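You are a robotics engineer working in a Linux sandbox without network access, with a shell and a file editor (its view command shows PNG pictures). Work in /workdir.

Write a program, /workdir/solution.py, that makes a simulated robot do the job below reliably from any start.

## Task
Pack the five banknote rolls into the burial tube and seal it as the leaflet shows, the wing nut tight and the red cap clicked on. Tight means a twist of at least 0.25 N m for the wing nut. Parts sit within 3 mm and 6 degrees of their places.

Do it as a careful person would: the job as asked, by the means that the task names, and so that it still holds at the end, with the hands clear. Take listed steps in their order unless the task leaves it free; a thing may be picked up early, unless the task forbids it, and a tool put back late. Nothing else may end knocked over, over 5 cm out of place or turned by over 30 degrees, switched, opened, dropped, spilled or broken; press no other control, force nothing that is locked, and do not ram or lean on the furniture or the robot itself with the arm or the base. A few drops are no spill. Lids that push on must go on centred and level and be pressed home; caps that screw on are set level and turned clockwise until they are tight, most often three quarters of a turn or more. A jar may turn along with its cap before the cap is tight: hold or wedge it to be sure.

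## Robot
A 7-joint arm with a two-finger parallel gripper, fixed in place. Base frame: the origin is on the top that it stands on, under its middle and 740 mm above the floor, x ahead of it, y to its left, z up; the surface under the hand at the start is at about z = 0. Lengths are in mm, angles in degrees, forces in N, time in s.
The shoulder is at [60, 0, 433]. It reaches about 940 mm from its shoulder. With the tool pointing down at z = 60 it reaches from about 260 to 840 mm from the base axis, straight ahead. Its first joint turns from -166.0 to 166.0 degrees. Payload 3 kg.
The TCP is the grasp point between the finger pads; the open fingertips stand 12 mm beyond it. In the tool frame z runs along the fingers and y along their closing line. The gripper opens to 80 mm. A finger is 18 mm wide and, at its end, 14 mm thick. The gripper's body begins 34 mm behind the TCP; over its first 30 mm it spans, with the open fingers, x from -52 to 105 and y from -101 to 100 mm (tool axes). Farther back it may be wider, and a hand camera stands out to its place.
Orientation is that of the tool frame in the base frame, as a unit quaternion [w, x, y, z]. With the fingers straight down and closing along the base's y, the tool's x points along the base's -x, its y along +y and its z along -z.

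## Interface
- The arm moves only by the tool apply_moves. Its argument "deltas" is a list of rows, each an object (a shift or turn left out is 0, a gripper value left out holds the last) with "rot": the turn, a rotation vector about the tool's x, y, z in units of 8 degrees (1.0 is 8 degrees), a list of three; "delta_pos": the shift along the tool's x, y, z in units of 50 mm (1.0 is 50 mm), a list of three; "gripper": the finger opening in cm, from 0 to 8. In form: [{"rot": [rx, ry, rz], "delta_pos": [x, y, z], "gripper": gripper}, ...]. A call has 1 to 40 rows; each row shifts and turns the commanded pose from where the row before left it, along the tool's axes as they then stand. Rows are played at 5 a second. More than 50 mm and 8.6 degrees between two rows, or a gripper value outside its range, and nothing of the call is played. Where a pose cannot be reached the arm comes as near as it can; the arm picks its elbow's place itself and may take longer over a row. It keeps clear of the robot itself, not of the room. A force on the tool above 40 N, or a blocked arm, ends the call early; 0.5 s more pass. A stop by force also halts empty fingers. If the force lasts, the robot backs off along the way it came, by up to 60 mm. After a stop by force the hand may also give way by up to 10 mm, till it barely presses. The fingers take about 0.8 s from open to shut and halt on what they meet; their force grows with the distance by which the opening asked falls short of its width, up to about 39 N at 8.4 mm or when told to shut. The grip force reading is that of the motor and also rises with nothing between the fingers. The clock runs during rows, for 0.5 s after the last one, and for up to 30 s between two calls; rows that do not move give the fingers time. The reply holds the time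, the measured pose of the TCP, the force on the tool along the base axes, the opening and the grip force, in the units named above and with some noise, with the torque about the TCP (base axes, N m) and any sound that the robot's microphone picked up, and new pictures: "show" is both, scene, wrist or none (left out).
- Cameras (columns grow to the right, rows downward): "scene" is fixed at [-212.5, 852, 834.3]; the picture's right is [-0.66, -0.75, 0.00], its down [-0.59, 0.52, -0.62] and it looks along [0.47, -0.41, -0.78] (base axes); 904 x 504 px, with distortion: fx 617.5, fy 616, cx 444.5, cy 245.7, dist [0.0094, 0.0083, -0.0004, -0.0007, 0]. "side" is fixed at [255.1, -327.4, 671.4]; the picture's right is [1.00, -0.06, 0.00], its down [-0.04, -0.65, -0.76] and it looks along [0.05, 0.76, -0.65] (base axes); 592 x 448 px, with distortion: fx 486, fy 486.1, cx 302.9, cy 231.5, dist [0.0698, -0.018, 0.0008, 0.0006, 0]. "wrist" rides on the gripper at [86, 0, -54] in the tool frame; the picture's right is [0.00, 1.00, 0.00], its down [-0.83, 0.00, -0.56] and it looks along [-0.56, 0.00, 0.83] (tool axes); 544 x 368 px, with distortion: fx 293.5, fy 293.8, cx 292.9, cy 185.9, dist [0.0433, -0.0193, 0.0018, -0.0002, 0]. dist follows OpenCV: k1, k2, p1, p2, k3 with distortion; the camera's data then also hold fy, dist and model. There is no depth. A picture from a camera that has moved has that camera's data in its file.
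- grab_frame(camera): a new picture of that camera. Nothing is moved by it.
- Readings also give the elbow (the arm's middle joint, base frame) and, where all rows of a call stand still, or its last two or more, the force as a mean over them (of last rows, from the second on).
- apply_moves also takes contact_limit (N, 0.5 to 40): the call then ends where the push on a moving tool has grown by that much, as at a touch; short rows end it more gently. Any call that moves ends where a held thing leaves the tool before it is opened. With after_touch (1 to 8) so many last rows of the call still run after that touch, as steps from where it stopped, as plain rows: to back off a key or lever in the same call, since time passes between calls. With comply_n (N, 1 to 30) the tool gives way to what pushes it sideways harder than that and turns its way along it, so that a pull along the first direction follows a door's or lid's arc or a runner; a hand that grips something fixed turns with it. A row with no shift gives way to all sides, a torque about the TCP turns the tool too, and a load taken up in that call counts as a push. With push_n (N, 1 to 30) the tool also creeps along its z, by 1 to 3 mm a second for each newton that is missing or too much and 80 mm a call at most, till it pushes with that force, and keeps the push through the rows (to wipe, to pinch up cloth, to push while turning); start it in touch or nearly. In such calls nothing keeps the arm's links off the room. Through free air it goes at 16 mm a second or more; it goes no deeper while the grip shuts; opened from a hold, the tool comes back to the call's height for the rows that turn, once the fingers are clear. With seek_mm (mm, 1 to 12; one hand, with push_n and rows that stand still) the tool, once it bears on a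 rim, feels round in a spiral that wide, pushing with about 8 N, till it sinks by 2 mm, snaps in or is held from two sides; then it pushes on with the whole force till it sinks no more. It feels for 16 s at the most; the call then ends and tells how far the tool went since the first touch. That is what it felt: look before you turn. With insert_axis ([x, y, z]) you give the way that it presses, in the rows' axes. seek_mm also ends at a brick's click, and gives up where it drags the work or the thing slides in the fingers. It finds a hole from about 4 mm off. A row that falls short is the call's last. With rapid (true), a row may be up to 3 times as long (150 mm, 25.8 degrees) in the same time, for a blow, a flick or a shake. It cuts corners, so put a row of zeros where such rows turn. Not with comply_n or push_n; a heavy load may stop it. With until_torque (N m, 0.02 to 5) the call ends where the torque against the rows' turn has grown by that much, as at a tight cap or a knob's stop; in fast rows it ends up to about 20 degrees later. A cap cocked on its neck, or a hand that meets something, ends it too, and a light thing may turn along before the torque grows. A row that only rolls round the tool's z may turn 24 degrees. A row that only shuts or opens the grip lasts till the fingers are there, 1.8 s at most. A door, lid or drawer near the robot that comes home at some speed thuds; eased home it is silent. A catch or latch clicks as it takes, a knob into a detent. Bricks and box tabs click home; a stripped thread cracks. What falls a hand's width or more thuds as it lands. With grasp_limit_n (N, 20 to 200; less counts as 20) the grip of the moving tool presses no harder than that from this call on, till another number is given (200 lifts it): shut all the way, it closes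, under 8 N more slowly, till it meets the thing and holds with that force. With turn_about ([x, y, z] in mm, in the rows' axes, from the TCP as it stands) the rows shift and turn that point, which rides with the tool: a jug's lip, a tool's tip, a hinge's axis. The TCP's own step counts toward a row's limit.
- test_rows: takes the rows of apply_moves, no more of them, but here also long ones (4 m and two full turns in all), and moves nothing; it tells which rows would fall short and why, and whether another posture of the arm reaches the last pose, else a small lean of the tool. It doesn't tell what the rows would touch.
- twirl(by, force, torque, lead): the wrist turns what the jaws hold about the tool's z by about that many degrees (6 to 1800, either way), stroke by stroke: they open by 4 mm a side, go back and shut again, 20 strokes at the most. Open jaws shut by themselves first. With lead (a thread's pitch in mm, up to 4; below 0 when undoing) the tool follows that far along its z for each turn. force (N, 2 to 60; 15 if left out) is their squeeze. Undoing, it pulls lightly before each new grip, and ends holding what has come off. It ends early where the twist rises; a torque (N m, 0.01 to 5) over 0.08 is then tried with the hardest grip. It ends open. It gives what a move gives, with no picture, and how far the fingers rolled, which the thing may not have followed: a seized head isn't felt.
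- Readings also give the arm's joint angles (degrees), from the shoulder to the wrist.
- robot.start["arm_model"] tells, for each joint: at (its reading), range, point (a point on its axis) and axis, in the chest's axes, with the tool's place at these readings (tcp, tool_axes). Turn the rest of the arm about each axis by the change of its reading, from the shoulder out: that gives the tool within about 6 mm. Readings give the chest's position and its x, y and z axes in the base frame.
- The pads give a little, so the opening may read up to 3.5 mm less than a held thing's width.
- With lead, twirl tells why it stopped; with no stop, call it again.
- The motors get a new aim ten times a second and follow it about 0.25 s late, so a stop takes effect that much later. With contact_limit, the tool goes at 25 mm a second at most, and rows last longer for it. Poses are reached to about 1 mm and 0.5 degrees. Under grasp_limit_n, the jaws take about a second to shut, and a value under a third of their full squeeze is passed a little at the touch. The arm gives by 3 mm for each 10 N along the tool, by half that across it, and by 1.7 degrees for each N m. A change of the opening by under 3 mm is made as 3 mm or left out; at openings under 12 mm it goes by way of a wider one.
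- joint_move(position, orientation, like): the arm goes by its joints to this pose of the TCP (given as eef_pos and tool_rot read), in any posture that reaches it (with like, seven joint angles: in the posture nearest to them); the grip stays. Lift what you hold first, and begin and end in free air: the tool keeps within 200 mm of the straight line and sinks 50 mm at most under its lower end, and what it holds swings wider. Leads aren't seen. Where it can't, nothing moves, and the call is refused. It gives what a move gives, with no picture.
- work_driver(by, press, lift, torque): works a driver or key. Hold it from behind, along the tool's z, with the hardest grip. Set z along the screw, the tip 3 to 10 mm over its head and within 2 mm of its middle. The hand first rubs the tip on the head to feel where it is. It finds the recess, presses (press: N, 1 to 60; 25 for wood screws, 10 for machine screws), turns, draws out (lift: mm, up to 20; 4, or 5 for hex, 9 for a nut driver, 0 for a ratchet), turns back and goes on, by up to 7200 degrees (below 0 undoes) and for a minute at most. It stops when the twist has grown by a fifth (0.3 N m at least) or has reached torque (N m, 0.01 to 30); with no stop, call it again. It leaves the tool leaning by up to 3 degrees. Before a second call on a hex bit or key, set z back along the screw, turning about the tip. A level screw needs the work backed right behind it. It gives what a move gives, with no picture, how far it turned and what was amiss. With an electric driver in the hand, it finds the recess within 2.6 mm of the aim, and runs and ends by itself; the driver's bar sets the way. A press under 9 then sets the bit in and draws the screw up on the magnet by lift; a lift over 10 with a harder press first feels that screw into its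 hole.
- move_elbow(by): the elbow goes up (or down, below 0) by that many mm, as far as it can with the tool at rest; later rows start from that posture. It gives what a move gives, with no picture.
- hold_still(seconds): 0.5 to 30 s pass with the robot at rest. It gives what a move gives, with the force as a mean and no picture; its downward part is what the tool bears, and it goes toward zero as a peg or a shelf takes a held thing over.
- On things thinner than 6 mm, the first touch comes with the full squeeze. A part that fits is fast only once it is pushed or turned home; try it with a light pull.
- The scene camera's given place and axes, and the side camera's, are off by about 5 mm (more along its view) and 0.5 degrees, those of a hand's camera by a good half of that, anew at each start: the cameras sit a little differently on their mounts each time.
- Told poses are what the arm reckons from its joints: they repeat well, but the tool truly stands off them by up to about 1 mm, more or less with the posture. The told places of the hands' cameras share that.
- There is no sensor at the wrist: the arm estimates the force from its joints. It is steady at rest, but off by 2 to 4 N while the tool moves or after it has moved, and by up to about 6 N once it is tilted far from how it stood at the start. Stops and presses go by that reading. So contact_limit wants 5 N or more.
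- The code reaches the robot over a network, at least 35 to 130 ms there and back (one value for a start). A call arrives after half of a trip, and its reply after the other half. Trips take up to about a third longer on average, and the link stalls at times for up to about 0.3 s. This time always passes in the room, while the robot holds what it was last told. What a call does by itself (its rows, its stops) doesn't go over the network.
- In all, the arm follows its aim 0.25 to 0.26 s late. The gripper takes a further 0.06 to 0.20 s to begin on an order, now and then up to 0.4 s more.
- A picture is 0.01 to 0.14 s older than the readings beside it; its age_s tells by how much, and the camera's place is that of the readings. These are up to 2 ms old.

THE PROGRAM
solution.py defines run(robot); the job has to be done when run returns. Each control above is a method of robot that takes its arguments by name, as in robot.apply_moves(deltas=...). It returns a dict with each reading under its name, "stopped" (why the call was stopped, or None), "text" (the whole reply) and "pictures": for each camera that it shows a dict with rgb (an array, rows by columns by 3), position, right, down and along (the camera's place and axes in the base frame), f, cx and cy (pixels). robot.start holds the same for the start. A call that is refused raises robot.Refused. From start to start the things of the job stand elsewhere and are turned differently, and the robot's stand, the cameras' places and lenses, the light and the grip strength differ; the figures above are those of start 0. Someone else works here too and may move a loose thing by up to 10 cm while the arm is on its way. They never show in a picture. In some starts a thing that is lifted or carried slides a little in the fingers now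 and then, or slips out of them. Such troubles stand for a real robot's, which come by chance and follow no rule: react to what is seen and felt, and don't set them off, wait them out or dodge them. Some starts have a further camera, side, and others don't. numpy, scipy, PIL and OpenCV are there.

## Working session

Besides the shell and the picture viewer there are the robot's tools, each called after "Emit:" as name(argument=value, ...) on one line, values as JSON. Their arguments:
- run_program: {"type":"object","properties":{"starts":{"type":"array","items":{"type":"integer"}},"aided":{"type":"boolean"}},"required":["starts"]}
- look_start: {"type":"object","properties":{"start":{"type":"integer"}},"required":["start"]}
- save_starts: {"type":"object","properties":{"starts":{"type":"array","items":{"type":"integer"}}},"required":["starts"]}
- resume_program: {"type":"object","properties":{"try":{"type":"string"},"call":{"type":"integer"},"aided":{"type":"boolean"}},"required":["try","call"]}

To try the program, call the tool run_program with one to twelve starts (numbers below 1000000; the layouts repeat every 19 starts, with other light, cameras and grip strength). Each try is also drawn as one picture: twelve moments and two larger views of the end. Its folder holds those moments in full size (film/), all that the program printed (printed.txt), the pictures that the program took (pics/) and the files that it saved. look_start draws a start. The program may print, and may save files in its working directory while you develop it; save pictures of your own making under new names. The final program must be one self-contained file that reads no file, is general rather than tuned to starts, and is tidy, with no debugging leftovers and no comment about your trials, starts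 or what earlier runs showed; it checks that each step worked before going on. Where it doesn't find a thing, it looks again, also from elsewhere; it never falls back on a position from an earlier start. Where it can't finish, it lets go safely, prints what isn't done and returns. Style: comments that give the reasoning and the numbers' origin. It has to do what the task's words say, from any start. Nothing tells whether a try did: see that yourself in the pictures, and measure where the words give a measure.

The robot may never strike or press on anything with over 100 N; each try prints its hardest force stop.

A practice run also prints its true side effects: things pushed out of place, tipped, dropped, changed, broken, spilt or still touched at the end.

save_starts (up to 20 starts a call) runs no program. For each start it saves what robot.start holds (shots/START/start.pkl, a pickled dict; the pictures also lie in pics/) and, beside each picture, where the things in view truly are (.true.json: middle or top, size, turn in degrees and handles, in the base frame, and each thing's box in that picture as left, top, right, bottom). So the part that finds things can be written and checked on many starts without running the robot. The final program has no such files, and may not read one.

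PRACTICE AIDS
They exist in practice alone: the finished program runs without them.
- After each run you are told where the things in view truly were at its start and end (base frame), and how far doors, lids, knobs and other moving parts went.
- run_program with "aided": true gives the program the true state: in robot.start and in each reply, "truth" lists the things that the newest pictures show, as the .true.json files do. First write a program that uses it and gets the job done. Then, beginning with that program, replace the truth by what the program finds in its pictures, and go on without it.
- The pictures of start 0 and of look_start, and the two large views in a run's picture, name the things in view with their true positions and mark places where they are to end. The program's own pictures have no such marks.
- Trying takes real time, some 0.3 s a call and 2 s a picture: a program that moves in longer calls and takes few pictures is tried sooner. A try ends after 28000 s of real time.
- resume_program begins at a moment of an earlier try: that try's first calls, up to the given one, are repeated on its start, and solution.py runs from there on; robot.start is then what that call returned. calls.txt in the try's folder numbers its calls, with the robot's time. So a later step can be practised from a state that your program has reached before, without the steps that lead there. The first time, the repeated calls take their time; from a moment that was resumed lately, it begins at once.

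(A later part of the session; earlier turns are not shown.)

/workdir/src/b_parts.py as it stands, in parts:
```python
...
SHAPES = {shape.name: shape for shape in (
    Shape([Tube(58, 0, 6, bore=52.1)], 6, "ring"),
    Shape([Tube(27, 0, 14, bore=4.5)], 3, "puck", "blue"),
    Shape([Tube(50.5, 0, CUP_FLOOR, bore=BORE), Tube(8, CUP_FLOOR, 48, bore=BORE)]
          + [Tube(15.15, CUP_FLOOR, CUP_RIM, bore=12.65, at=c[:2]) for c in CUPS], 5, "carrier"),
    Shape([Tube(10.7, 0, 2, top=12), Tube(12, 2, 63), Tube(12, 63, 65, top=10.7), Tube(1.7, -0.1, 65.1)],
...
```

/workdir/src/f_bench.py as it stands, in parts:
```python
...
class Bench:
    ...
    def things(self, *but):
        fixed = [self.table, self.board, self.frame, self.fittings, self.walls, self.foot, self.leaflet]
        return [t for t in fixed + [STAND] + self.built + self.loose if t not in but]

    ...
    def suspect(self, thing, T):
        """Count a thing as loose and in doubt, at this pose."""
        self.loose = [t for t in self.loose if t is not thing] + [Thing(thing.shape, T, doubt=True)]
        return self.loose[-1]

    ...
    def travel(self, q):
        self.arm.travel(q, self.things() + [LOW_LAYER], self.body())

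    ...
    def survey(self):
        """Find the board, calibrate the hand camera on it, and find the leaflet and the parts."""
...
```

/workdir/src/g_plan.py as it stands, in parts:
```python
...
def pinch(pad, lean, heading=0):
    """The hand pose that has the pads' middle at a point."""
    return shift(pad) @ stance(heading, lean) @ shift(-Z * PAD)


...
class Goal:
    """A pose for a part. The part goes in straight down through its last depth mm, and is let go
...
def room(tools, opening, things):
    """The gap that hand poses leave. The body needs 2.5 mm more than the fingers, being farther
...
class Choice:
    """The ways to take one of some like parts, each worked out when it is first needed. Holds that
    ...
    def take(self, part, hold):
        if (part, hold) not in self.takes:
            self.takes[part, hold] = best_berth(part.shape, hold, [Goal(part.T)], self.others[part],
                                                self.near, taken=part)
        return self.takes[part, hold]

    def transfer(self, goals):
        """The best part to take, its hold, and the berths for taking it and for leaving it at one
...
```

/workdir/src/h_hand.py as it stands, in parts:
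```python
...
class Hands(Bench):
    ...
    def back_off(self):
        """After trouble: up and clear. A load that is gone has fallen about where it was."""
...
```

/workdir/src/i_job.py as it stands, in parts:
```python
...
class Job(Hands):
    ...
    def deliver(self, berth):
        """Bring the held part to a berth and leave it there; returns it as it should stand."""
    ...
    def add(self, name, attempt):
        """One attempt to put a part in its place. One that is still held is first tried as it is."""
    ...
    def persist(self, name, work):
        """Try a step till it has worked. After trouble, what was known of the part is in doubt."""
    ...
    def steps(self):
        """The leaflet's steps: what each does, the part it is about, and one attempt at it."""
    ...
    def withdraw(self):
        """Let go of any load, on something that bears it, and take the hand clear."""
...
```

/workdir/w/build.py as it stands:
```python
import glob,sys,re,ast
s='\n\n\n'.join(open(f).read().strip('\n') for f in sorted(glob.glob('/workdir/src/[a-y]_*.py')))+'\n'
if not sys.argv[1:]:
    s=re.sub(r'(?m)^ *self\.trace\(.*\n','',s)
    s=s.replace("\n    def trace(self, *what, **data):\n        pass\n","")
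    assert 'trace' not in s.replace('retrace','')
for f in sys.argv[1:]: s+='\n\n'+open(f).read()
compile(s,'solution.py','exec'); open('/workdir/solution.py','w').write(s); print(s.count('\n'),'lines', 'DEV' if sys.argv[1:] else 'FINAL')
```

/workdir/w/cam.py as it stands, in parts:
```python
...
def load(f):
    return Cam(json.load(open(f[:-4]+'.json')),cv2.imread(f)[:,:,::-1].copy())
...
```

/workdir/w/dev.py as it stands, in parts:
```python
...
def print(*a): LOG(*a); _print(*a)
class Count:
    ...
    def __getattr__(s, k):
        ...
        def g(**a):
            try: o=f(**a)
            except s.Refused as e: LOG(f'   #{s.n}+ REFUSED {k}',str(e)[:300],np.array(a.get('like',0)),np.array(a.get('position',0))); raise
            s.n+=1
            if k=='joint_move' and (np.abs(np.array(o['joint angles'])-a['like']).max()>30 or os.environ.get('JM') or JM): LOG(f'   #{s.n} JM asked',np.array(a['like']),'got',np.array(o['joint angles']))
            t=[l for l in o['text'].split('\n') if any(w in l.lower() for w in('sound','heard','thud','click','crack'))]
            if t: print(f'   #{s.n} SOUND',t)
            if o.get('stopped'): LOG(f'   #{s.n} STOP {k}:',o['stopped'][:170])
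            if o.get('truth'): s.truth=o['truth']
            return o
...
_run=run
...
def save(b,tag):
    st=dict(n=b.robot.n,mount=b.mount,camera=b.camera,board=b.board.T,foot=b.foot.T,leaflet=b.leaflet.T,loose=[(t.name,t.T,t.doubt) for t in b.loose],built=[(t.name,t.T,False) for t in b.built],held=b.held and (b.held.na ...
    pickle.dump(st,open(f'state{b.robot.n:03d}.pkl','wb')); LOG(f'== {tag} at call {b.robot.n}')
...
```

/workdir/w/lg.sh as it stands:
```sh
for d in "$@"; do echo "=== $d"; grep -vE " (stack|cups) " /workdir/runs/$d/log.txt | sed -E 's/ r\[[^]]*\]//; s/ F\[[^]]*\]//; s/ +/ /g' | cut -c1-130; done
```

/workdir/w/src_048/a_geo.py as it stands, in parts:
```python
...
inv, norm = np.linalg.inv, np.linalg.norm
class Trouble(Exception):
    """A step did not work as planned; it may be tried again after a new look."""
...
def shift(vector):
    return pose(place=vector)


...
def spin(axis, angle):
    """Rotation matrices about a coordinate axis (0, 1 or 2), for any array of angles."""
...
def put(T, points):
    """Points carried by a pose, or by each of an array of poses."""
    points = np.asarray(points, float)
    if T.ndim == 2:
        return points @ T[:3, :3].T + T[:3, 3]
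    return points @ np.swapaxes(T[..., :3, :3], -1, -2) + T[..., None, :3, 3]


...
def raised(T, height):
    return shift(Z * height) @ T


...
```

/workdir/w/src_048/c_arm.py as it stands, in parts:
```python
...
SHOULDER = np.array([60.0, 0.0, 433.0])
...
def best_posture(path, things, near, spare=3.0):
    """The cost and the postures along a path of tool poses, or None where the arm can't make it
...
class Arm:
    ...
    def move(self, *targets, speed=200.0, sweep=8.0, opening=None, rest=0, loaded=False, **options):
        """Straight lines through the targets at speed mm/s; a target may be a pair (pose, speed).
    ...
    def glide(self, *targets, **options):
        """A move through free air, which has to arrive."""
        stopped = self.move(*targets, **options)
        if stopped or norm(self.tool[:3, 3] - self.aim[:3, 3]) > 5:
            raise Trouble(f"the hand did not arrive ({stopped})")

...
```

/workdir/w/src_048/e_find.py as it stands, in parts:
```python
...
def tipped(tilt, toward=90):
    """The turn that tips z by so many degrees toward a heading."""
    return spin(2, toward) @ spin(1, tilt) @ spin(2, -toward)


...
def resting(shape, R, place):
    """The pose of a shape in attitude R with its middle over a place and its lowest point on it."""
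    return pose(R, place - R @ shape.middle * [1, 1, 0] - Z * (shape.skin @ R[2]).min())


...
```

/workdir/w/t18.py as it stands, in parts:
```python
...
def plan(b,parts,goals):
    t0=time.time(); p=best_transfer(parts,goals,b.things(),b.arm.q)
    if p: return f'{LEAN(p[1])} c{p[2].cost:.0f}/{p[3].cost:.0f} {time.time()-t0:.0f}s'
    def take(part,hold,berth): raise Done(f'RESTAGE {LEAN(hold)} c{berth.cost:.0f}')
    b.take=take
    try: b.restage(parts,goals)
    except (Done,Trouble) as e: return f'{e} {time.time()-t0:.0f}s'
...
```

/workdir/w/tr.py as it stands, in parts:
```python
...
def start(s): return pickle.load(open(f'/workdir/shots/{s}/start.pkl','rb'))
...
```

```bash
cd /workdir; python3 - <<'E'
import json
P=[json.load(open(f'runs/051_start{s}/pics/000_scene.json'))['position'] for s in (165,170)]
open('w/wall.py','w').write('PLAIN='+repr(P)+'''
# practice-only harness: sends rolls to the walls and to the neighbouring table
def shove(b,rng):
    a=b.arm; B=b.board.T; S=SHAPES['roll']
    for _ in range(30):
        kind=rng.choice(['side','back','far'],p=[.45,.35,.2])
        p,h={'side':([rng.uniform(-230,250),510],90),'back':([250,rng.uniform(370,500)],0),'far':([rng.uniform(-190,60),-520],-90)}[kind]
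        h+=b.heading+rng.uniform(-20,20); d=spin(2,h)@X; p=put(B,[*p,0.])*[1,1,0]
        if norm(p+130*d-SHOULDER)>900: continue
        goals=[Goal(resting(S,tipped(90,h+s),p),fall=(0,8)) for s in (90,-90)]
        parts=b.find('roll'); plan=Choice(parts,b.things(),a.q).transfer(goals); ways=[]
        for lean,turned_ in ((0,0),(0,180),(20,180),(-20,0),(35,180)):
            T=pinch(p-38*d+Z*15,lean,h+turned_); f=best_posture([shift(55*d)@T,T,raised(T,160)],b.things(),a.q)
            if f and room(np.array([T,shift(55*d)@T]),20,b.things()).min()>2: ways.append((f[0],f[1][-1],T))
        if plan and ways: break
    else: raise Trouble('no shove')
    b.take(*plan[:3]); r=b.deliver(plan[3]); _,q,T=min(ways,key=lambda w:w[0])
    b.travel(q); a.glide(T,opening=20); v=rng.uniform(130,245); a.move(shift(55*d)@T,speed=v); a.glide(raised(a.aim,160))
    print(f'SHOVE {kind} v{v:.0f} #{b.robot.n}'); return r
def run(robot):
    if min(norm(np.array(PLAIN)-robot.start['pictures']['scene']['position'],axis=1))<.2: return _run(Count(robot))
    b=Job(Count(robot)); rng=np.random.default_rng(int(abs(robot.start['pictures']['scene']['position'][0]*1000)))
    b.survey()
    for step in b.steps()[:3]: b.persist(*step[1:])
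    find=b.find
    for k in range(4):
        b.find=find
        try: r=shove(b,rng)
        except Trouble as e:
            print('harness:',e); b.back_off(); b.persist('roll',partial(b.add,'roll')); continue
        rest=[t for t in b.loose if t.name=='roll']
        for t in rest: t.was,t.doubt=t.doubt,None
        def only(name):
            for t in rest: t.doubt=None
            out=find(name)
            for t in rest: t.doubt=t.was
            return out
        b.find=only; b.fallen.add('roll'); b.suspect(r,r.T); save(b,'shoved')
        def work(attempt):
            if attempt>3: raise KeyboardInterrupt
            return b.add('roll',attempt)
        try: b.persist('roll',work); print('RECOVERED')
        except KeyboardInterrupt:
            save(b,'gave up'); print('GAVE UP',[t['centre'] for t in b.robot.truth if t['name'].endswith(' roll')]); break
    b.withdraw()
''')
E
python3 w/build.py w/dev.py w/wall.py; sed -n '/^def tipped/,/^def /p;/^def resting/,/^def /p' src/*.py | head -24; timeout 560 python3 w/mock.py 11 w/dev.py w/wall.py 2>&1 | tail -15 | cut -c1-250
```

```text
2511 lines DEV
def tipped(tilt, toward=90):
    """The turn that tips z by so many degrees toward a heading."""
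    return spin(2, toward) @ spin(1, tilt) @ spin(2, -toward)


def turned(attitudes, step, period=360):
def resting(shape, R, place):
    """The pose of a shape in attitude R with its middle over a place and its lowest point on it."""
    return pose(R, place - R @ shape.middle * [1, 1, 0] - Z * (shape.skin @ R[2]).min())


# The ways each part can rest on a flat top: standing or on its side, and the nut also on its wing
# tips and the rim of its hub.
UPRIGHT, LYING = [np.eye(3)], {"puck": 90, "roll": 90, "pipe": 90, "washer": 90, "nut": 126, "cap": 90}
ATTITUDES = {"carrier": turned(UPRIGHT, 8, 72), "roll": UPRIGHT + turned([tipped(90)], 10, 180),
             "cap": UPRIGHT + turned([tipped(90)], 15),
             "nut": turned(UPRIGHT, 10, 180) + turned([tipped(LYING["nut"])], 10)
             + turned([tipped(90) @ spin(2, roll) for roll in (-14, 0, 14)], 10)}


def tumbles(name):
SHOVE side v143 #105
RECOVERED
SHOVE back v208 #153
RECOVERED
SHOVE far v208 #201
RECOVERED
SHOVE far v148 #249
RECOVERED
end 279 calls 226 s [('ring', 0.0, 0.0, 10.0), ('puck', 0.0, 0.0, 24.0), ('carrier', 0.0, 0.0, 38.0), ('roll', 57.0, 346.0, 0.0), ('roll', 11.0, -33.0, 42.0), ('roll', 11.0, 33.0, 42.0), ('roll', -28.0, 21.0, 42.0), ('roll', -28.0, -21.0, 42.0), ('pi
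```

Emit:
run_program(starts=[165,170,238,239,240,241,242,244,245,246,248,249], aided=true)

```text
start 165: the program ran to its end; ended at 815 s after 403 calls; force stops 0; side effects: none; picture: runs/053_start165/film.png
truly, at the start (base frame, mm): seal ring middle [388.0, -40.0, 17.0], turned -90.0 degrees; drying puck middle [218.0, -130.0, 15.0], turned -90.0 degrees; roll carrier middle [240.0, -30.0, 32.0], turned -90.0 degrees; orange banknote roll middle [428.0, 95.0, 41.0], turned -90.0 degrees; orange banknote roll middle [398.0, 139.0, 41.0], turned -93.0 degrees; orange banknote roll middle [356.0, 196.0, 12.0], turned 179.0 degrees; orange banknote roll middle [307.0, 130.0, 41.0], turned 85.0 degrees; orange banknote roll middle [525.0, 63.0, 12.0], turned -80.0 degrees; drain pipe middle [388.0, -360.0, 63.0], turned -90.0 degrees; tube lid middle [240.0, -375.0, 24.0], turned -90.0 degrees; sealing washer middle [375.0, -539.0, 13.0], turned -90.0 degrees; wing nut middle [294.0, -528.0, 19.0], turned 148.0 degrees; rod cap middle [265.0, -595.0, 8.0], turned -52.0 degrees; tube foot middle [348.0, -200.0, 101.0], turned -90.0 degrees; green parts board middle [318.0, -200.0, 8.0], turned -90.0 degrees; burial tube leaflet middle [583.0, -200.0, 133.0], turned -90.0 degrees
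truly, at the end (base frame, mm): seal ring middle [348.0, -201.0, 21.0], turned -180.0 degrees; drying puck middle [347.0, -199.0, 39.0], turned -60.0 degrees; roll carrier middle [347.0, -200.0, 70.0], turned -91.0 degrees; orange banknote roll middle [319.0, -221.0, 83.0], turned 157.0 degrees; orange banknote roll middle [320.0, -179.0, 83.0], turned -66.0 degrees; orange banknote roll middle [358.0, -233.0, 83.0], turned -107.0 degrees; orange banknote roll middle [359.0, -167.0, 83.0], turned 83.0 degrees; orange banknote roll middle [383.0, -200.0, 83.0], turned 144.0 degrees; drain pipe middle [348.0, -199.0, 79.0], turned -139.0 degrees; tube lid middle [348.0, -200.0, 140.0], turned -40.0 degrees; sealing washer middle [348.0, -200.0, 160.0], turned -54.0 degrees; wing nut middle [348.0, -200.0, 176.0], turned 136.0 degrees; rod cap middle [348.0, -200.0, 197.0], turned -55.0 degrees; tube foot middle [348.0, -200.0, 101.0], turned -91.0 degrees; green parts board middle [318.0, -200.0, 8.0], turned -90.0 degrees; burial tube leaflet middle [583.0, -200.0, 133.0], turned -90.0 degrees
The nut resists with 0.67 N m.
   #399 SOUND ['heard: snap']
The cap has clicked.
The tube is packed and sealed.

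start 170: the program ran to its end; ended at 871 s after 419 calls; force stops 0; side effects: none; picture: runs/053_start170/film.png
truly, at the start (base frame, mm): seal ring middle [388.0, 160.0, 17.0], turned -90.0 degrees; drying puck middle [234.0, -36.0, 15.0], turned 87.0 degrees; roll carrier middle [240.0, 170.0, 32.0], turned -90.0 degrees; orange banknote roll middle [341.0, 314.0, 41.0], turned 0.0 degrees; orange banknote roll middle [215.0, 402.0, 12.0], turned -167.0 degrees; orange banknote roll middle [397.0, 340.0, 41.0], turned 169.0 degrees; orange banknote roll middle [263.0, 295.0, 41.0], turned -90.0 degrees; orange banknote roll middle [308.0, 397.0, 12.0], turned -176.0 degrees; drain pipe middle [388.0, -160.0, 63.0], turned -90.0 degrees; tube lid middle [240.0, -175.0, 24.0], turned -90.0 degrees; sealing washer middle [420.0, -338.0, 13.0], turned -51.0 degrees; wing nut middle [362.0, -331.0, 19.0], turned 76.0 degrees; rod cap middle [198.0, -334.0, 15.0], turned 66.0 degrees; burial tube leaflet middle [580.0, -46.0, 133.0], turned -90.0 degrees; tube foot middle [348.0, 0.0, 101.0], turned -90.0 degrees; green parts board middle [318.0, 0.0, 8.0], turned -90.0 degrees
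truly, at the end (base frame, mm): seal ring middle [348.0, 0.0, 21.0], turned -111.0 degrees; drying puck middle [347.0, 0.0, 39.0], turned 115.0 degrees; roll carrier middle [349.0, 0.0, 70.0], turned -91.0 degrees; orange banknote roll middle [320.0, -21.0, 83.0], turned 160.0 degrees; orange banknote roll middle [384.0, -1.0, 83.0], turned -67.0 degrees; orange banknote roll middle [359.0, -34.0, 83.0], turned 108.0 degrees; orange banknote roll middle [321.0, 20.0, 83.0], turned -90.0 degrees; orange banknote roll middle [360.0, 33.0, 83.0], turned 18.0 degrees; drain pipe middle [348.0, 0.0, 79.0], turned -69.0 degrees; tube lid middle [348.0, 0.0, 140.0], turned -50.0 degrees; sealing washer middle [348.0, 1.0, 160.0], turned -11.0 degrees; wing nut middle [348.0, 0.0, 176.0], turned 29.0 degrees; rod cap middle [348.0, 0.0, 197.0], turned -23.0 degrees; tube foot middle [348.0, 0.0, 101.0], turned -91.0 degrees; green parts board middle [318.0, 0.0, 8.0], turned -90.0 degrees; burial tube leaflet middle [580.0, -46.0, 133.0], turned -90.0 degrees
Trouble with the washer: the washer is not between the fingers.
The nut resists with 0.50 N m.
   #416 SOUND ['heard: snap']
The cap has clicked.
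The tube is packed and sealed.

start 238: the program ran to its end; ended at 684 s after 294 calls; force stops 0; side effects: none; picture: runs/053_start238/film.png
truly, at the start (base frame, mm): seal ring middle [458.0, -91.0, 17.0], turned -135.0 degrees; drying puck middle [247.0, -79.0, 15.0], turned -154.0 degrees; roll carrier middle [361.0, 21.0, 32.0], turned -135.0 degrees; orange banknote roll middle [681.0, 22.0, 12.0], turned 134.0 degrees; orange banknote roll middle [532.0, 49.0, 41.0], turned -78.0 degrees; orange banknote roll middle [598.0, 29.0, 41.0], turned 97.0 degrees; orange banknote roll middle [593.0, 106.0, 12.0], turned -44.0 degrees; orange banknote roll middle [470.0, 152.0, 41.0], turned 124.0 degrees; drain pipe middle [232.0, -317.0, 63.0], turned -135.0 degrees; tube lid middle [117.0, -223.0, 24.0], turned -135.0 degrees; sealing washer middle [134.0, -458.0, 13.0], turned -147.0 degrees; wing nut middle [-24.0, -297.0, 19.0], turned 8.0 degrees; rod cap middle [60.0, -373.0, 16.0], turned 163.0 degrees; burial tube leaflet middle [483.0, -341.0, 133.0], turned -135.0 degrees; tube foot middle [317.0, -175.0, 101.0], turned -135.0 degrees; green parts board middle [296.0, -154.0, 8.0], turned -135.0 degrees
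truly, at the end (base frame, mm): seal ring middle [316.0, -175.0, 21.0], turned 162.0 degrees; drying puck middle [316.0, -175.0, 39.0], turned 161.0 degrees; roll carrier middle [316.0, -175.0, 70.0], turned -135.0 degrees; orange banknote roll middle [281.0, -169.0, 83.0], turned 142.0 degrees; orange banknote roll middle [300.0, -205.0, 83.0], turned 151.0 degrees; orange banknote roll middle [347.0, -160.0, 83.0], turned -93.0 degrees; orange banknote roll middle [681.0, 187.0, 12.0], turned 63.0 degrees; orange banknote roll middle [310.0, -140.0, 83.0], turned 179.0 degrees; drain pipe middle [232.0, -317.0, 63.0], turned -135.0 degrees; tube lid middle [117.0, -223.0, 24.0], turned -135.0 degrees; sealing washer middle [134.0, -458.0, 13.0], turned -147.0 degrees; wing nut middle [-24.0, -297.0, 19.0], turned 8.0 degrees; rod cap middle [61.0, -371.0, 15.0], turned 74.0 degrees; tube foot middle [316.0, -175.0, 101.0], turned -135.0 degrees; burial tube leaflet middle [483.0, -341.0, 133.0], turned -135.0 degrees; green parts board middle [296.0, -154.0, 8.0], turned -135.0 degrees
SHOVE back v138 #97
RECOVERED
harness: the hand did not arrive (None)
harness: the hand did not arrive (None)
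SHOVE back v139 #240
RECOVERED

start 239: the program ran to its end; ended at 857 s after 261 calls; force stops 1, the hardest at 52 N; side effects: none; picture: runs/053_start239/film.png
truly, at the start (base frame, mm): seal ring middle [388.0, 160.0, 17.0], turned -90.0 degrees; drying puck middle [218.0, 70.0, 15.0], turned -90.0 degrees; roll carrier middle [240.0, 170.0, 32.0], turned -90.0 degrees; orange banknote roll middle [405.0, 346.0, 41.0], turned -45.0 degrees; orange banknote roll middle [277.0, 340.0, 41.0], turned -144.0 degrees; orange banknote roll middle [323.0, 327.0, 41.0], turned -176.0 degrees; orange banknote roll middle [512.0, 259.0, 12.0], turned 90.0 degrees; orange banknote roll middle [244.0, 395.0, 12.0], turned 178.0 degrees; drain pipe middle [388.0, -160.0, 63.0], turned -90.0 degrees; tube lid middle [240.0, -175.0, 24.0], turned -90.0 degrees; sealing washer middle [207.0, -297.0, 13.0], turned -179.0 degrees; wing nut middle [370.0, -327.0, 19.0], turned 2.0 degrees; rod cap middle [186.0, -336.0, 16.0], turned 24.0 degrees; burial tube leaflet middle [583.0, 0.0, 133.0], turned -90.0 degrees; tube foot middle [348.0, 0.0, 101.0], turned -90.0 degrees; green parts board middle [318.0, 0.0, 8.0], turned -90.0 degrees
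truly, at the end (base frame, mm): seal ring middle [348.0, -1.0, 21.0], turned -140.0 degrees; drying puck middle [347.0, 0.0, 39.0], turned -90.0 degrees; roll carrier middle [348.0, 0.0, 70.0], turned -92.0 degrees; orange banknote roll middle [405.0, 346.0, 41.0], turned -45.0 degrees; orange banknote roll middle [277.0, 340.0, 41.0], turned -144.0 degrees; orange banknote roll middle [296.0, -692.0, 12.0], turned 102.0 degrees; orange banknote roll middle [512.0, 259.0, 12.0], turned 90.0 degrees; orange banknote roll middle [319.0, -20.0, 83.0], turned 139.0 degrees; drain pipe middle [388.0, -160.0, 63.0], turned -90.0 degrees; tube lid middle [240.0, -175.0, 24.0], turned -90.0 degrees; sealing washer middle [207.0, -297.0, 13.0], turned -179.0 degrees; wing nut middle [370.0, -327.0, 19.0], turned 2.0 degrees; rod cap middle [186.0, -337.0, 15.0], turned -65.0 degrees; address label middle [363.0, -742.0, 75.0], turned -90.0 degrees; jewellery box middle [233.0, -707.0, 20.0], turned -90.0 degrees; label feeder middle [389.0, -742.0, 38.0], turned -90.0 degrees
SHOVE back v240 #101
RECOVERED
SHOVE far v240 #172
Trouble with the roll: the roll is not where it was.
Trouble with the roll: the roll is not where it was.
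Trouble with the roll: the roll is not where it was.
Trouble with the roll: the hand did not arrive (stopped in row 2: the force on the tool passed its limit at 52 N (the readings are from after the stop); the commanded pose is now the measured one).
GAVE UP [[405.0, 346.0, 41.0], [277.0, 340.0, 41.0], [296.0, -692.0, 12.0], [512.0, 259.0, 12.0], [319.0, -20.0, 83.0]]

start 240: the program ran to its end; ended at 982 s after 387 calls; force stops 0; side effects: none; picture: runs/053_start240/film.png
truly, at the start (base frame, mm): seal ring middle [388.0, 160.0, 17.0], turned -90.0 degrees; drying puck middle [218.0, 70.0, 15.0], turned -90.0 degrees; roll carrier middle [240.0, 170.0, 32.0], turned -90.0 degrees; orange banknote roll middle [208.0, 296.0, 41.0], turned 88.0 degrees; orange banknote roll middle [286.0, 394.0, 12.0], turned 0.0 degrees; orange banknote roll middle [342.0, 318.0, 41.0], turned -40.0 degrees; orange banknote roll middle [196.0, 344.0, 41.0], turned 3.0 degrees; orange banknote roll middle [440.0, 342.0, 41.0], turned -27.0 degrees; drain pipe middle [388.0, -160.0, 63.0], turned -90.0 degrees; tube lid middle [240.0, -175.0, 24.0], turned -90.0 degrees; sealing washer middle [413.0, -295.0, 13.0], turned -90.0 degrees; wing nut middle [393.0, -349.0, 19.0], turned -113.0 degrees; rod cap middle [480.0, -265.0, 7.0], turned 0.0 degrees; burial tube leaflet middle [582.0, 17.0, 133.0], turned -89.0 degrees; tube foot middle [348.0, 0.0, 101.0], turned -90.0 degrees; green parts board middle [318.0, 0.0, 8.0], turned -90.0 degrees
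truly, at the end (base frame, mm): seal ring middle [349.0, 0.0, 21.0], turned -141.0 degrees; drying puck middle [348.0, 0.0, 39.0], turned -90.0 degrees; roll carrier middle [348.0, -1.0, 70.0], turned -90.0 degrees; orange banknote roll middle [359.0, 33.0, 83.0], turned 165.0 degrees; orange banknote roll middle [320.0, 20.0, 83.0], turned 77.0 degrees; orange banknote roll middle [301.0, -621.0, 12.0], turned 70.0 degrees; orange banknote roll middle [319.0, -21.0, 83.0], turned 20.0 degrees; orange banknote roll middle [440.0, 342.0, 41.0], turned -27.0 degrees; drain pipe middle [388.0, -160.0, 63.0], turned -90.0 degrees; tube lid middle [240.0, -175.0, 24.0], turned -90.0 degrees; sealing washer middle [413.0, -295.0, 13.0], turned -90.0 degrees; wing nut middle [393.0, -349.0, 19.0], turned -113.0 degrees; rod cap middle [480.0, -265.0, 7.0], turned 0.0 degrees; address label middle [363.0, -742.0, 75.0], turned -90.0 degrees; label feeder middle [389.0, -742.0, 38.0], turned -90.0 degrees; jewellery box middle [233.0, -707.0, 20.0], turned -90.0 degrees
SHOVE back v144 #95
RECOVERED
SHOVE side v208 #166
Trouble with the roll: the roll is not where it was.
RECOVERED
SHOVE side v228 #271
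RECOVERED
SHOVE far v191 #335
Trouble with the roll: the hand did not arrive (None).
Trouble with the roll: the hand did not arrive (None).
Trouble with the roll: the hand did not arrive (None).
Trouble with the roll: the hand did not arrive (None).
GAVE UP [[359.0, 33.0, 83.0], [320.0, 20.0, 83.0], [301.0, -621.0, 12.0], [319.0, -21.0, 83.0], [440.0, 342.0, 41.0]]

start 241: the program ran to its end; ended at 1062 s after 404 calls; force stops 0; side effects: none; picture: runs/053_start241/film.png
truly, at the start (base frame, mm): seal ring middle [388.0, -40.0, 17.0], turned -90.0 degrees; drying puck middle [218.0, -130.0, 15.0], turned -90.0 degrees; roll carrier middle [240.0, -30.0, 32.0], turned -90.0 degrees; orange banknote roll middle [428.0, 95.0, 41.0], turned -90.0 degrees; orange banknote roll middle [398.0, 139.0, 41.0], turned -93.0 degrees; orange banknote roll middle [356.0, 196.0, 12.0], turned 179.0 degrees; orange banknote roll middle [307.0, 130.0, 41.0], turned 85.0 degrees; orange banknote roll middle [525.0, 63.0, 12.0], turned -80.0 degrees; drain pipe middle [388.0, -360.0, 63.0], turned -90.0 degrees; tube lid middle [240.0, -375.0, 24.0], turned -90.0 degrees; sealing washer middle [375.0, -539.0, 13.0], turned -90.0 degrees; wing nut middle [294.0, -528.0, 19.0], turned 148.0 degrees; rod cap middle [265.0, -595.0, 8.0], turned -52.0 degrees; burial tube leaflet middle [583.0, -200.0, 133.0], turned -90.0 degrees; tube foot middle [348.0, -200.0, 101.0], turned -90.0 degrees; green parts board middle [318.0, -200.0, 8.0], turned -90.0 degrees
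truly, at the end (base frame, mm): seal ring middle [348.0, -199.0, 21.0], turned -179.0 degrees; drying puck middle [347.0, -200.0, 39.0], turned -89.0 degrees; roll carrier middle [347.0, -200.0, 70.0], turned -91.0 degrees; orange banknote roll middle [358.0, -233.0, 83.0], turned -60.0 degrees; orange banknote roll middle [318.0, -220.0, 83.0], turned -95.0 degrees; orange banknote roll middle [318.0, -179.0, 83.0], turned -134.0 degrees; orange banknote roll middle [358.0, -167.0, 83.0], turned 78.0 degrees; orange banknote roll middle [525.0, 63.0, 12.0], turned -80.0 degrees; drain pipe middle [388.0, -360.0, 63.0], turned -90.0 degrees; tube lid middle [240.0, -375.0, 24.0], turned -90.0 degrees; sealing washer middle [375.0, -539.0, 13.0], turned -90.0 degrees; wing nut middle [294.0, -528.0, 19.0], turned 148.0 degrees; rod cap middle [265.0, -595.0, 8.0], turned -52.0 degrees; tube foot middle [347.0, -199.0, 101.0], turned -90.0 degrees; green parts board middle [318.0, -200.0, 8.0], turned -90.0 degrees; burial tube leaflet middle [583.0, -200.0, 133.0], turned -90.0 degrees
SHOVE back v148 #101
Trouble with the roll: the hand did not arrive (None).
RECOVERED
SHOVE back v155 #192
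Trouble with the roll: the hand did not arrive (None).
RECOVERED
SHOVE side v187 #280
RECOVERED
SHOVE back v201 #352
RECOVERED

start 242: the program ran to its end; ended at 777 s after 331 calls; force stops 0; side effects: none; picture: runs/053_start242/film.png
truly, at the start (base frame, mm): seal ring middle [388.0, 210.0, 17.0], turned -90.0 degrees; drying puck middle [218.0, 120.0, 15.0], turned -90.0 degrees; roll carrier middle [240.0, 220.0, 32.0], turned -90.0 degrees; orange banknote roll middle [115.0, 348.0, 12.0], turned 90.0 degrees; orange banknote roll middle [467.0, 295.0, 41.0], turned 12.0 degrees; orange banknote roll middle [346.0, 351.0, 41.0], turned 34.0 degrees; orange banknote roll middle [399.0, 382.0, 41.0], turned 80.0 degrees; orange banknote roll middle [285.0, 434.0, 12.0], turned -7.0 degrees; drain pipe middle [397.0, -97.0, 63.0], turned -17.0 degrees; tube lid middle [240.0, -125.0, 24.0], turned -90.0 degrees; sealing washer middle [267.0, -299.0, 13.0], turned -157.0 degrees; wing nut middle [402.0, -248.0, 19.0], turned 84.0 degrees; rod cap middle [454.0, -268.0, 15.0], turned -97.0 degrees; tube foot middle [348.0, 50.0, 101.0], turned -90.0 degrees; green parts board middle [318.0, 50.0, 8.0], turned -90.0 degrees; burial tube leaflet middle [583.0, 50.0, 133.0], turned -90.0 degrees
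truly, at the end (base frame, mm): seal ring middle [347.0, 50.0, 21.0], turned -131.0 degrees; drying puck middle [347.0, 50.0, 39.0], turned -100.0 degrees; roll carrier middle [347.0, 50.0, 70.0], turned -89.0 degrees; orange banknote roll middle [319.0, 69.0, 83.0], turned 8.0 degrees; orange banknote roll middle [467.0, 295.0, 41.0], turned 12.0 degrees; orange banknote roll middle [358.0, 17.0, 83.0], turned -5.0 degrees; orange banknote roll middle [357.0, 82.0, 83.0], turned -92.0 degrees; orange banknote roll middle [319.0, 29.0, 83.0], turned -154.0 degrees; drain pipe middle [397.0, -97.0, 63.0], turned -17.0 degrees; tube lid middle [240.0, -125.0, 24.0], turned -90.0 degrees; sealing washer middle [267.0, -299.0, 13.0], turned -157.0 degrees; wing nut middle [402.0, -248.0, 19.0], turned 84.0 degrees; rod cap middle [454.0, -268.0, 15.0], turned -97.0 degrees; tube foot middle [347.0, 50.0, 101.0], turned -90.0 degrees; green parts board middle [318.0, 50.0, 8.0], turned -90.0 degrees; burial tube leaflet middle [583.0, 50.0, 133.0], turned -90.0 degrees
SHOVE back v217 #100
RECOVERED
SHOVE side v231 #166
RECOVERED
SHOVE far v172 #237
RECOVERED
SHOVE side v198 #283
RECOVERED

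start 244: the program ran to its end; ended at 881 s after 373 calls; force stops 0; side effects: none; picture: runs/053_start244/film.png
truly, at the start (base frame, mm): seal ring middle [388.0, 110.0, 17.0], turned -90.0 degrees; drying puck middle [218.0, 20.0, 15.0], turned -90.0 degrees; roll carrier middle [240.0, 120.0, 32.0], turned -90.0 degrees; orange banknote roll middle [461.0, 275.0, 41.0], turned 17.0 degrees; orange banknote roll middle [465.0, 229.0, 41.0], turned 133.0 degrees; orange banknote roll middle [331.0, 333.0, 12.0], turned 179.0 degrees; orange banknote roll middle [283.0, 338.0, 12.0], turned 178.0 degrees; orange banknote roll middle [206.0, 341.0, 12.0], turned 177.0 degrees; drain pipe middle [366.0, -183.0, 63.0], turned -90.0 degrees; tube lid middle [240.0, -225.0, 24.0], turned -90.0 degrees; sealing washer middle [197.0, -411.0, 9.0], turned 156.0 degrees; wing nut middle [223.0, -356.0, 19.0], turned 15.0 degrees; rod cap middle [435.0, -395.0, 16.0], turned 26.0 degrees; burial tube leaflet middle [583.0, -50.0, 133.0], turned -90.0 degrees; tube foot middle [348.0, -50.0, 101.0], turned -90.0 degrees
truly, at the end (base frame, mm): seal ring middle [347.0, -50.0, 21.0], turned -160.0 degrees; drying puck middle [347.0, -51.0, 39.0], turned -71.0 degrees; roll carrier middle [347.0, -50.0, 70.0], turned -92.0 degrees; orange banknote roll middle [357.0, -83.0, 83.0], turned 154.0 degrees; orange banknote roll middle [465.0, 229.0, 41.0], turned 133.0 degrees; orange banknote roll middle [318.0, -69.0, 83.0], turned -56.0 degrees; orange banknote roll middle [358.0, -16.0, 83.0], turned -158.0 degrees; orange banknote roll middle [319.0, -28.0, 83.0], turned -149.0 degrees; drain pipe middle [366.0, -183.0, 63.0], turned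 -90.0 degrees; tube lid middle [240.0, -225.0, 24.0], turned -90.0 degrees; sealing washer middle [197.0, -411.0, 9.0], turned 156.0 degrees; wing nut middle [223.0, -356.0, 19.0], turned 15.0 degrees; rod cap middle [436.0, -394.0, 15.0], turned 10.0 degrees; tube foot middle [347.0, -50.0, 101.0], turned -90.0 degrees; green parts board middle [318.0, -50.0, 8.0], turned -90.0 degrees; burial tube leaflet middle [583.0, -50.0, 133.0], turned -90.0 degrees
SHOVE side v217 #105
RECOVERED
SHOVE back v144 #173
RECOVERED
SHOVE side v149 #239
RECOVERED
SHOVE back v138 #305
Trouble with the roll: the fingers met something on the way to the roll.
RECOVERED

start 245: the program ran to its end; ended at 918 s after 377 calls; force stops 0; side effects: none; picture: runs/053_start245/film.png
truly, at the start (base frame, mm): seal ring middle [388.0, 210.0, 17.0], turned -90.0 degrees; drying puck middle [238.0, 55.0, 15.0], turned -80.0 degrees; roll carrier middle [240.0, 220.0, 32.0], turned -90.0 degrees; orange banknote roll middle [415.0, 458.0, 33.0], turned -127.0 degrees; orange banknote roll middle [512.0, 308.0, 12.0], turned -88.0 degrees; orange banknote roll middle [242.0, 387.0, 41.0], turned 23.0 degrees; orange banknote roll middle [263.0, 345.0, 41.0], turned -90.0 degrees; orange banknote roll middle [135.0, 436.0, 12.0], turned 43.0 degrees; drain pipe middle [394.0, -140.0, 63.0], turned -69.0 degrees; tube lid middle [240.0, -125.0, 24.0], turned -90.0 degrees; sealing washer middle [426.0, -304.0, 11.0], turned 13.0 degrees; wing nut middle [191.0, -290.0, 19.0], turned 140.0 degrees; rod cap middle [349.0, -289.0, 16.0], turned 123.0 degrees
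truly, at the end (base frame, mm): seal ring middle [347.0, 51.0, 21.0], turned -163.0 degrees; drying puck middle [347.0, 51.0, 39.0], turned -40.0 degrees; roll carrier middle [348.0, 51.0, 70.0], turned -90.0 degrees; orange banknote roll middle [415.0, 458.0, 33.0], turned -127.0 degrees; orange banknote roll middle [319.0, 30.0, 83.0], turned 172.0 degrees; orange banknote roll middle [359.0, 19.0, 83.0], turned 13.0 degrees; orange banknote roll middle [359.0, 85.0, 83.0], turned -6.0 degrees; orange banknote roll middle [319.0, 72.0, 83.0], turned -68.0 degrees; drain pipe middle [394.0, -140.0, 63.0], turned -69.0 degrees; tube lid middle [240.0, -125.0, 24.0], turned -90.0 degrees; sealing washer middle [426.0, -304.0, 11.0], turned 13.0 degrees; wing nut middle [191.0, -290.0, 19.0], turned 140.0 degrees; rod cap middle [350.0, -288.0, 15.0], turned 65.0 degrees; tube foot middle [348.0, 51.0, 101.0], turned -90.0 degrees; green parts board middle [318.0, 50.0, 8.0], turned -90.0 degrees; burial tube leaflet middle [583.0, 50.0, 133.0], turned -90.0 degrees
SHOVE side v218 #120
RECOVERED
SHOVE side v143 #189
RECOVERED
SHOVE side v138 #257
RECOVERED
SHOVE side v219 #326
RECOVERED

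start 246: the program ran to its end; ended at 836 s after 331 calls; force stops 0; side effects: none; picture: runs/053_start246/film.png
truly, at the start (base frame, mm): seal ring middle [388.0, 160.0, 17.0], turned -90.0 degrees; drying puck middle [234.0, -36.0, 15.0], turned 87.0 degrees; roll carrier middle [240.0, 170.0, 32.0], turned -90.0 degrees; orange banknote roll middle [341.0, 314.0, 41.0], turned 0.0 degrees; orange banknote roll middle [215.0, 402.0, 12.0], turned -167.0 degrees; orange banknote roll middle [397.0, 340.0, 41.0], turned 169.0 degrees; orange banknote roll middle [263.0, 295.0, 41.0], turned -90.0 degrees; orange banknote roll middle [308.0, 397.0, 12.0], turned -176.0 degrees; drain pipe middle [388.0, -160.0, 63.0], turned -90.0 degrees; tube lid middle [240.0, -175.0, 24.0], turned -90.0 degrees; sealing washer middle [420.0, -338.0, 13.0], turned -51.0 degrees; wing nut middle [362.0, -331.0, 19.0], turned 76.0 degrees; rod cap middle [198.0, -334.0, 15.0], turned 66.0 degrees; burial tube leaflet middle [580.0, -46.0, 133.0], turned -90.0 degrees; tube foot middle [348.0, 0.0, 101.0], turned -90.0 degrees; green parts board middle [318.0, 0.0, 8.0], turned -90.0 degrees
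truly, at the end (base frame, mm): seal ring middle [348.0, 0.0, 21.0], turned -110.0 degrees; drying puck middle [347.0, 1.0, 39.0], turned 115.0 degrees; roll carrier middle [348.0, 0.0, 70.0], turned -91.0 degrees; orange banknote roll middle [341.0, 314.0, 41.0], turned 0.0 degrees; orange banknote roll middle [358.0, -34.0, 83.0], turned 173.0 degrees; orange banknote roll middle [360.0, 33.0, 83.0], turned -96.0 degrees; orange banknote roll middle [320.0, 20.0, 83.0], turned 3.0 degrees; orange banknote roll middle [320.0, -20.0, 83.0], turned -124.0 degrees; drain pipe middle [388.0, -160.0, 63.0], turned -90.0 degrees; tube lid middle [240.0, -175.0, 24.0], turned -90.0 degrees; sealing washer middle [420.0, -338.0, 13.0], turned -51.0 degrees; wing nut middle [362.0, -331.0, 19.0], turned 76.0 degrees; rod cap middle [198.0, -334.0, 15.0], turned 66.0 degrees; tube foot middle [348.0, 0.0, 101.0], turned -90.0 degrees; green parts board middle [318.0, 0.0, 8.0], turned -90.0 degrees; burial tube leaflet middle [580.0, -46.0, 133.0], turned -90.0 degrees
SHOVE back v162 #96
RECOVERED
SHOVE far v221 #166
RECOVERED
SHOVE side v141 #214
RECOVERED
SHOVE back v195 #283
RECOVERED

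start 248: the program ran to its end; ended at 430 s after 156 calls; force stops 0; side effects: none; picture: runs/053_start248/film.png
truly, at the start (base frame, mm): seal ring middle [352.0, -197.0, 17.0], turned -135.0 degrees; drying puck middle [168.0, -153.0, 15.0], turned 51.0 degrees; roll carrier middle [255.0, -85.0, 32.0], turned -135.0 degrees; orange banknote roll middle [493.0, -231.0, 12.0], turned -140.0 degrees; orange banknote roll middle [437.0, -91.0, 41.0], turned -135.0 degrees; orange banknote roll middle [568.0, -177.0, 12.0], turned -133.0 degrees; orange banknote roll middle [255.0, 81.0, 12.0], turned -131.0 degrees; orange banknote roll middle [420.0, -16.0, 41.0], turned 52.0 degrees; drain pipe middle [96.0, -444.0, 63.0], turned -43.0 degrees; tube lid middle [11.0, -329.0, 24.0], turned -135.0 degrees; sealing washer middle [69.0, -563.0, 13.0], turned 126.0 degrees; wing nut middle [-23.0, -498.0, 19.0], turned 91.0 degrees; rod cap middle [-58.0, -566.0, 8.0], turned 1.0 degrees; burial tube leaflet middle [377.0, -447.0, 133.0], turned -135.0 degrees; tube foot middle [211.0, -281.0, 101.0], turned -135.0 degrees; green parts board middle [189.0, -260.0, 8.0], turned -135.0 degrees
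truly, at the end (base frame, mm): seal ring middle [211.0, -281.0, 21.0], turned 141.0 degrees; drying puck middle [210.0, -281.0, 39.0], turned -5.0 degrees; roll carrier middle [210.0, -282.0, 70.0], turned -135.0 degrees; orange banknote roll middle [493.0, -231.0, 12.0], turned -140.0 degrees; orange banknote roll middle [437.0, -91.0, 41.0], turned -135.0 degrees; orange banknote roll middle [-337.0, -663.0, 12.0], turned -130.0 degrees; orange banknote roll middle [255.0, 81.0, 12.0], turned -131.0 degrees; orange banknote roll middle [420.0, -16.0, 41.0], turned 52.0 degrees; drain pipe middle [96.0, -444.0, 63.0], turned -43.0 degrees; tube lid middle [11.0, -329.0, 24.0], turned -135.0 degrees; sealing washer middle [69.0, -563.0, 13.0], turned 126.0 degrees; wing nut middle [-23.0, -498.0, 19.0], turned 91.0 degrees; rod cap middle [-58.0, -566.0, 8.0], turned 1.0 degrees; jewellery box middle [-373.0, -704.0, 20.0], turned -136.0 degrees; address label middle [-304.0, -817.0, 75.0], turned -135.0 degrees; label feeder middle [-285.0, -835.0, 38.0], turned -135.0 degrees
SHOVE far v184 #108
Trouble with the roll: the hand did not arrive (None).
Trouble with the roll: the hand did not arrive (None).
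Trouble with the roll: the hand did not arrive (None).
Trouble with the roll: the hand did not arrive (None).
GAVE UP [[493.0, -231.0, 12.0], [437.0, -91.0, 41.0], [-337.0, -663.0, 12.0], [255.0, 81.0, 12.0], [420.0, -16.0, 41.0]]

start 249: the program ran to its end; ended at 810 s after 349 calls; force stops 0; side effects: none; picture: runs/053_start249/film.png
truly, at the start (base frame, mm): seal ring middle [388.0, 110.0, 17.0], turned -90.0 degrees; drying puck middle [241.0, -5.0, 15.0], turned -16.0 degrees; roll carrier middle [240.0, 120.0, 32.0], turned -90.0 degrees; orange banknote roll middle [270.0, 298.0, 41.0], turned 28.0 degrees; orange banknote roll middle [480.0, 310.0, 33.0], turned 94.0 degrees; orange banknote roll middle [500.0, 216.0, 12.0], turned 90.0 degrees; orange banknote roll middle [402.0, 288.0, 41.0], turned 91.0 degrees; orange banknote roll middle [184.0, 289.0, 41.0], turned 159.0 degrees; drain pipe middle [388.0, -210.0, 63.0], turned -90.0 degrees; tube lid middle [240.0, -225.0, 24.0], turned -90.0 degrees; sealing washer middle [443.0, -315.0, 13.0], turned 73.0 degrees; wing nut middle [204.0, -411.0, 11.0], turned 14.0 degrees; rod cap middle [464.0, -373.0, 16.0], turned -102.0 degrees; burial tube leaflet middle [583.0, -50.0, 133.0], turned -90.0 degrees; tube foot middle [348.0, -50.0, 101.0], turned -90.0 degrees; green parts board middle [318.0, -50.0, 8.0], turned -90.0 degrees
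truly, at the end (base frame, mm): seal ring middle [348.0, -49.0, 21.0], turned -160.0 degrees; drying puck middle [347.0, -49.0, 39.0], turned 95.0 degrees; roll carrier middle [347.0, -49.0, 70.0], turned -91.0 degrees; orange banknote roll middle [319.0, -28.0, 83.0], turned -160.0 degrees; orange banknote roll middle [357.0, -84.0, 83.0], turned 147.0 degrees; orange banknote roll middle [500.0, 216.0, 12.0], turned 90.0 degrees; orange banknote roll middle [359.0, -16.0, 83.0], turned 18.0 degrees; orange banknote roll middle [318.0, -70.0, 83.0], turned -16.0 degrees; drain pipe middle [388.0, -210.0, 63.0], turned -90.0 degrees; tube lid middle [240.0, -225.0, 24.0], turned -90.0 degrees; sealing washer middle [443.0, -315.0, 13.0], turned 73.0 degrees; wing nut middle [204.0, -411.0, 11.0], turned 14.0 degrees; rod cap middle [464.0, -374.0, 15.0], turned -87.0 degrees; tube foot middle [347.0, -50.0, 101.0], turned -90.0 degrees; green parts board middle [318.0, -50.0, 8.0], turned -90.0 degrees; burial tube leaflet middle [583.0, -50.0, 133.0], turned -90.0 degrees
SHOVE back v179 #119
RECOVERED
SHOVE back v179 #185
RECOVERED
SHOVE far v236 #250
RECOVERED
SHOVE back v197 #297
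RECOVERED
```

```bash
cd /workdir; python3 w/build.py
```

```text
2380 lines FINAL
```

```bash
cd /workdir; cp -r src w/src_053; for s in 238 241 240 248; do echo == $s; grep -B3 "did not arrive" runs/053_start$s/log.txt | sed -E 's/ r\[[^]]*\]//; s/ F\[[^]]*\]//; s/ +/ /g' | cut -c1-150 | head -10; done; echo == 239;  bash w/lg.sh 053_start239 | tail -22; echo == 244; grep -B4 "met something" runs/053_start244/log.txt | cut -c1-170
```

```text
== 238
#151 337s in hand roll d[-1. 0.4 1.1] E[ 1.1 -0.3 0.8] t90/90 merit=0.47
 #153 STOP apply_moves: stopped in row 2: the force on the tool changed by as much as was asked; the commanded pose now lies on the row's line, as far
#153 341s lowered p[683.3 182.5 38.2] w4.2 g0.0 off[ 2.6 0.7 23.2] lift=3.5
harness: the hand did not arrive (None)
--
#180 393s relocated roll d[0.2 0.1 0. ] E[ 0.2 -0. -0.4] t0/0 merit=0.57 sights=1.0
#183 397s gripped p[535.8 54. 62.4] w23.1 g23.0 off[ 0.7 -0. 0.3] 
#187 406s in hand roll d[-0.1 -0.6 -0.3] E[ 0. -1. 0.9] t90/90 merit=0.59
harness: the hand did not arrive (None)
== 241
#129 313s relocated roll d[-0.2 2.3 0. ] E[-0.5 -0.1 -0.1] t90/90 merit=0.47 sights=1.0
#131 315s relocated roll d[ 0. -0. 0.] E[-0.4 -0.1 -0.1] t90/90 merit=0.48 sights=1.0
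#134 320s gripped p[265.8 34.6 23.8] w23.0 g21.1 off[-0.2 -0. -0.3] 
Trouble with the roll: the hand did not arrive (None).
--
#219 592s relocated roll d[-0.3 2.2 0. ] E[-0.5 -0.3 -0. ] t90/90 merit=0.48 sights=1.0
#221 594s relocated roll d[0. 0.2 0. ] E[-0.4 -0.1 -0. ] t90/90 merit=0.48 sights=1.0
#224 599s gripped p[264.5 34.3 24.5] w23.0 g21.3 off[-0. -0.3 0.4] 
Trouble with the roll: the hand did not arrive (None).
== 240
#339 799s plan roll p[ 269.9 -582.5 167.1] w20.4 g0.0 take=32.37 leave=59.52 lean=-60 w=24.0
#341 822s relocated roll d[-0.1 -0. 0. ] E[ 1.2 0.4 -0. ] t90/90 merit=0.4 sights=1.0
#343 824s relocated roll d[0.1 0.4 0. ] E[ 1.4 0.7 -0. ] t90/90 merit=0.44 sights=1.0
Trouble with the roll: the hand did not arrive (None).
--
#350 843s plan roll p[ 310.1 -590.4 147.2] w37.0 g0.1 take=34.41 leave=36.14 lean=-60 w=24.0
#353 874s relocated roll d[-0.3 0.1 0. ] E[ 1.2 0.5 -0.1] t90/90 merit=0.39 sights=1.0
#355 876s relocated roll d[0.1 0. 0. ] E[ 1.3 0.5 -0.1] t90/90 merit=0.45 sights=1.0
Trouble with the roll: the hand did not arrive (None).
--
== 248
#112 248s plan roll p[-316.1 -641. 146.8] w19.8 g0.1 take=13.9 leave=47.21 lean=77 w=24.0
#114 276s relocated roll d[0.2 0.7 0. ] E[-1.2 1. -0.1] t90/90 merit=0.52 sights=1.0
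#116 278s relocated roll d[ 0.1 -0.1 0. ] E[-1.1 0.9 -0.1] t90/90 merit=0.54 sights=1.0
Trouble with the roll: the hand did not arrive (None).
--
#124 300s plan roll p[-359.2 -684.5 147. ] w36.9 g0.0 take=12.55 leave=47.51 lean=77 w=24.0
#126 325s relocated roll d[0.2 0.5 0. ] E[-1.2 1.1 -0. ] t90/90 merit=0.52 sights=1.0
#128 327s relocated roll d[ 0.2 -0.3 0. ] E[-1. 0.9 -0. ] t90/90 merit=0.52 sights=1.0
Trouble with the roll: the hand did not arrive (None).
--
== 239
Trouble with the roll: the roll is not where it was.
#240 690s examined roll d[-0.1 -0.1 -0. ] E[ 0.4 -0.5 -0. ] t90/90 merit=0.47
#240 690s ends roll d[0. 0. 0.] E[ 0.4 -0.5 -0. ] t90/90 clear=0.7760263681411743
#242 706s examined roll d[-0. -0.1 -0. ] E[ 0.5 -0.5 -0. ] t90/90 merit=0.48
#242 706s ends roll d[0. 0. 0.] E[ 0.5 -0.5 -0. ] t90/90 clear=0.8056848049163818
#244 736s examined roll d[ 0.1 -0.1 -0. ] E[ 0.7 -0.5 -0.1] t90/90 merit=0.48
#244 736s ends roll d[0. 0. 0.] E[ 0.7 -0.5 -0.1] t90/90 clear=0.8172188997268677
#244 736s plan roll p[ 287.6 -662.7 147.1] w79.6 g0.0 take=14.88 leave=40.39 lean=77 w=24.0
#246 769s relocated roll d[-0.4 0.4 0. ] E[ 0.3 -0.1 -0.1] t90/90 merit=0.12 sights=1.0
Trouble with the roll: the roll is not where it was.
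#250 774s examined roll d[-0. 0.1 -0. ] E[ 0.6 -0.4 -0.1] t90/90 merit=0.46
#250 774s ends roll d[0. 0. 0.] E[ 0.6 -0.4 -0.1] t90/90 clear=0.7599461078643799
#252 791s examined roll d[-0. 0.2 0. ] E[ 0.6 -0.3 -0. ] t90/90 merit=0.49
#252 791s ends roll d[0. 0. 0.] E[ 0.6 -0.3 -0. ] t90/90 clear=0.9836183786392212
#254 818s examined roll d[-0. 0.2 0. ] E[ 0.6 -0.3 -0. ] t90/90 merit=0.5
#254 818s ends roll d[0. 0. 0.] E[ 0.6 -0.3 -0. ] t90/90 clear=1.2221341133117676
#254 818s plan roll p[ 288.4 -662.4 147.6] w79.6 g0.1 take=14.8 leave=41.15 lean=77 w=24.0
#256 852s relocated roll d[-0.8 0.1 0. ] E[-0.1 -0.2 -0. ] t90/90 merit=0.14 sights=1.0
 #257 STOP apply_moves: stopped in row 2: the force on the tool passed its limit at 52 N (the readings are from after the stop); t
Trouble with the roll: the hand did not arrive (stopped in row 2: the force on the tool passed its limit at 52 N (the readings are
== gave up at call 259
GAVE UP [[405.0, 346.0, 41.0], [277.0, 340.0, 41.0], [296.0, -692.0, 12.0], [512.0, 259.0, 12.0], [319.0, -20.0, 83.0]]
== 244
#309 724s restage p[613.6 355.5 148.5] w20.0 g0.1 F[-0.6  0.1 -0.9] place=[268.1 127.4  19.9] take=39.95 leave=39.65 lean=-26 w=64.92
#311 739s relocated roll d[-0.4 -0.2  0.4] r[ 1.  -0.2  0.3] E[-1.4 -0.2  2.6] t87/90 merit=0.28 sights=1.0
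#313 741s relocated roll d[ 1.9 -0.3 -2.3] r[ 3.1 -0.6  2.6] E[ 0.5 -0.5  0.3] t90/90 merit=0.36 sights=1.0
   #315 STOP apply_moves: stopped in row 12: the force on the tool changed by as much as was asked; the commanded pose now lies on the row's line, as far along as the too
Trouble with the roll: the fingers met something on the way to the roll.
```

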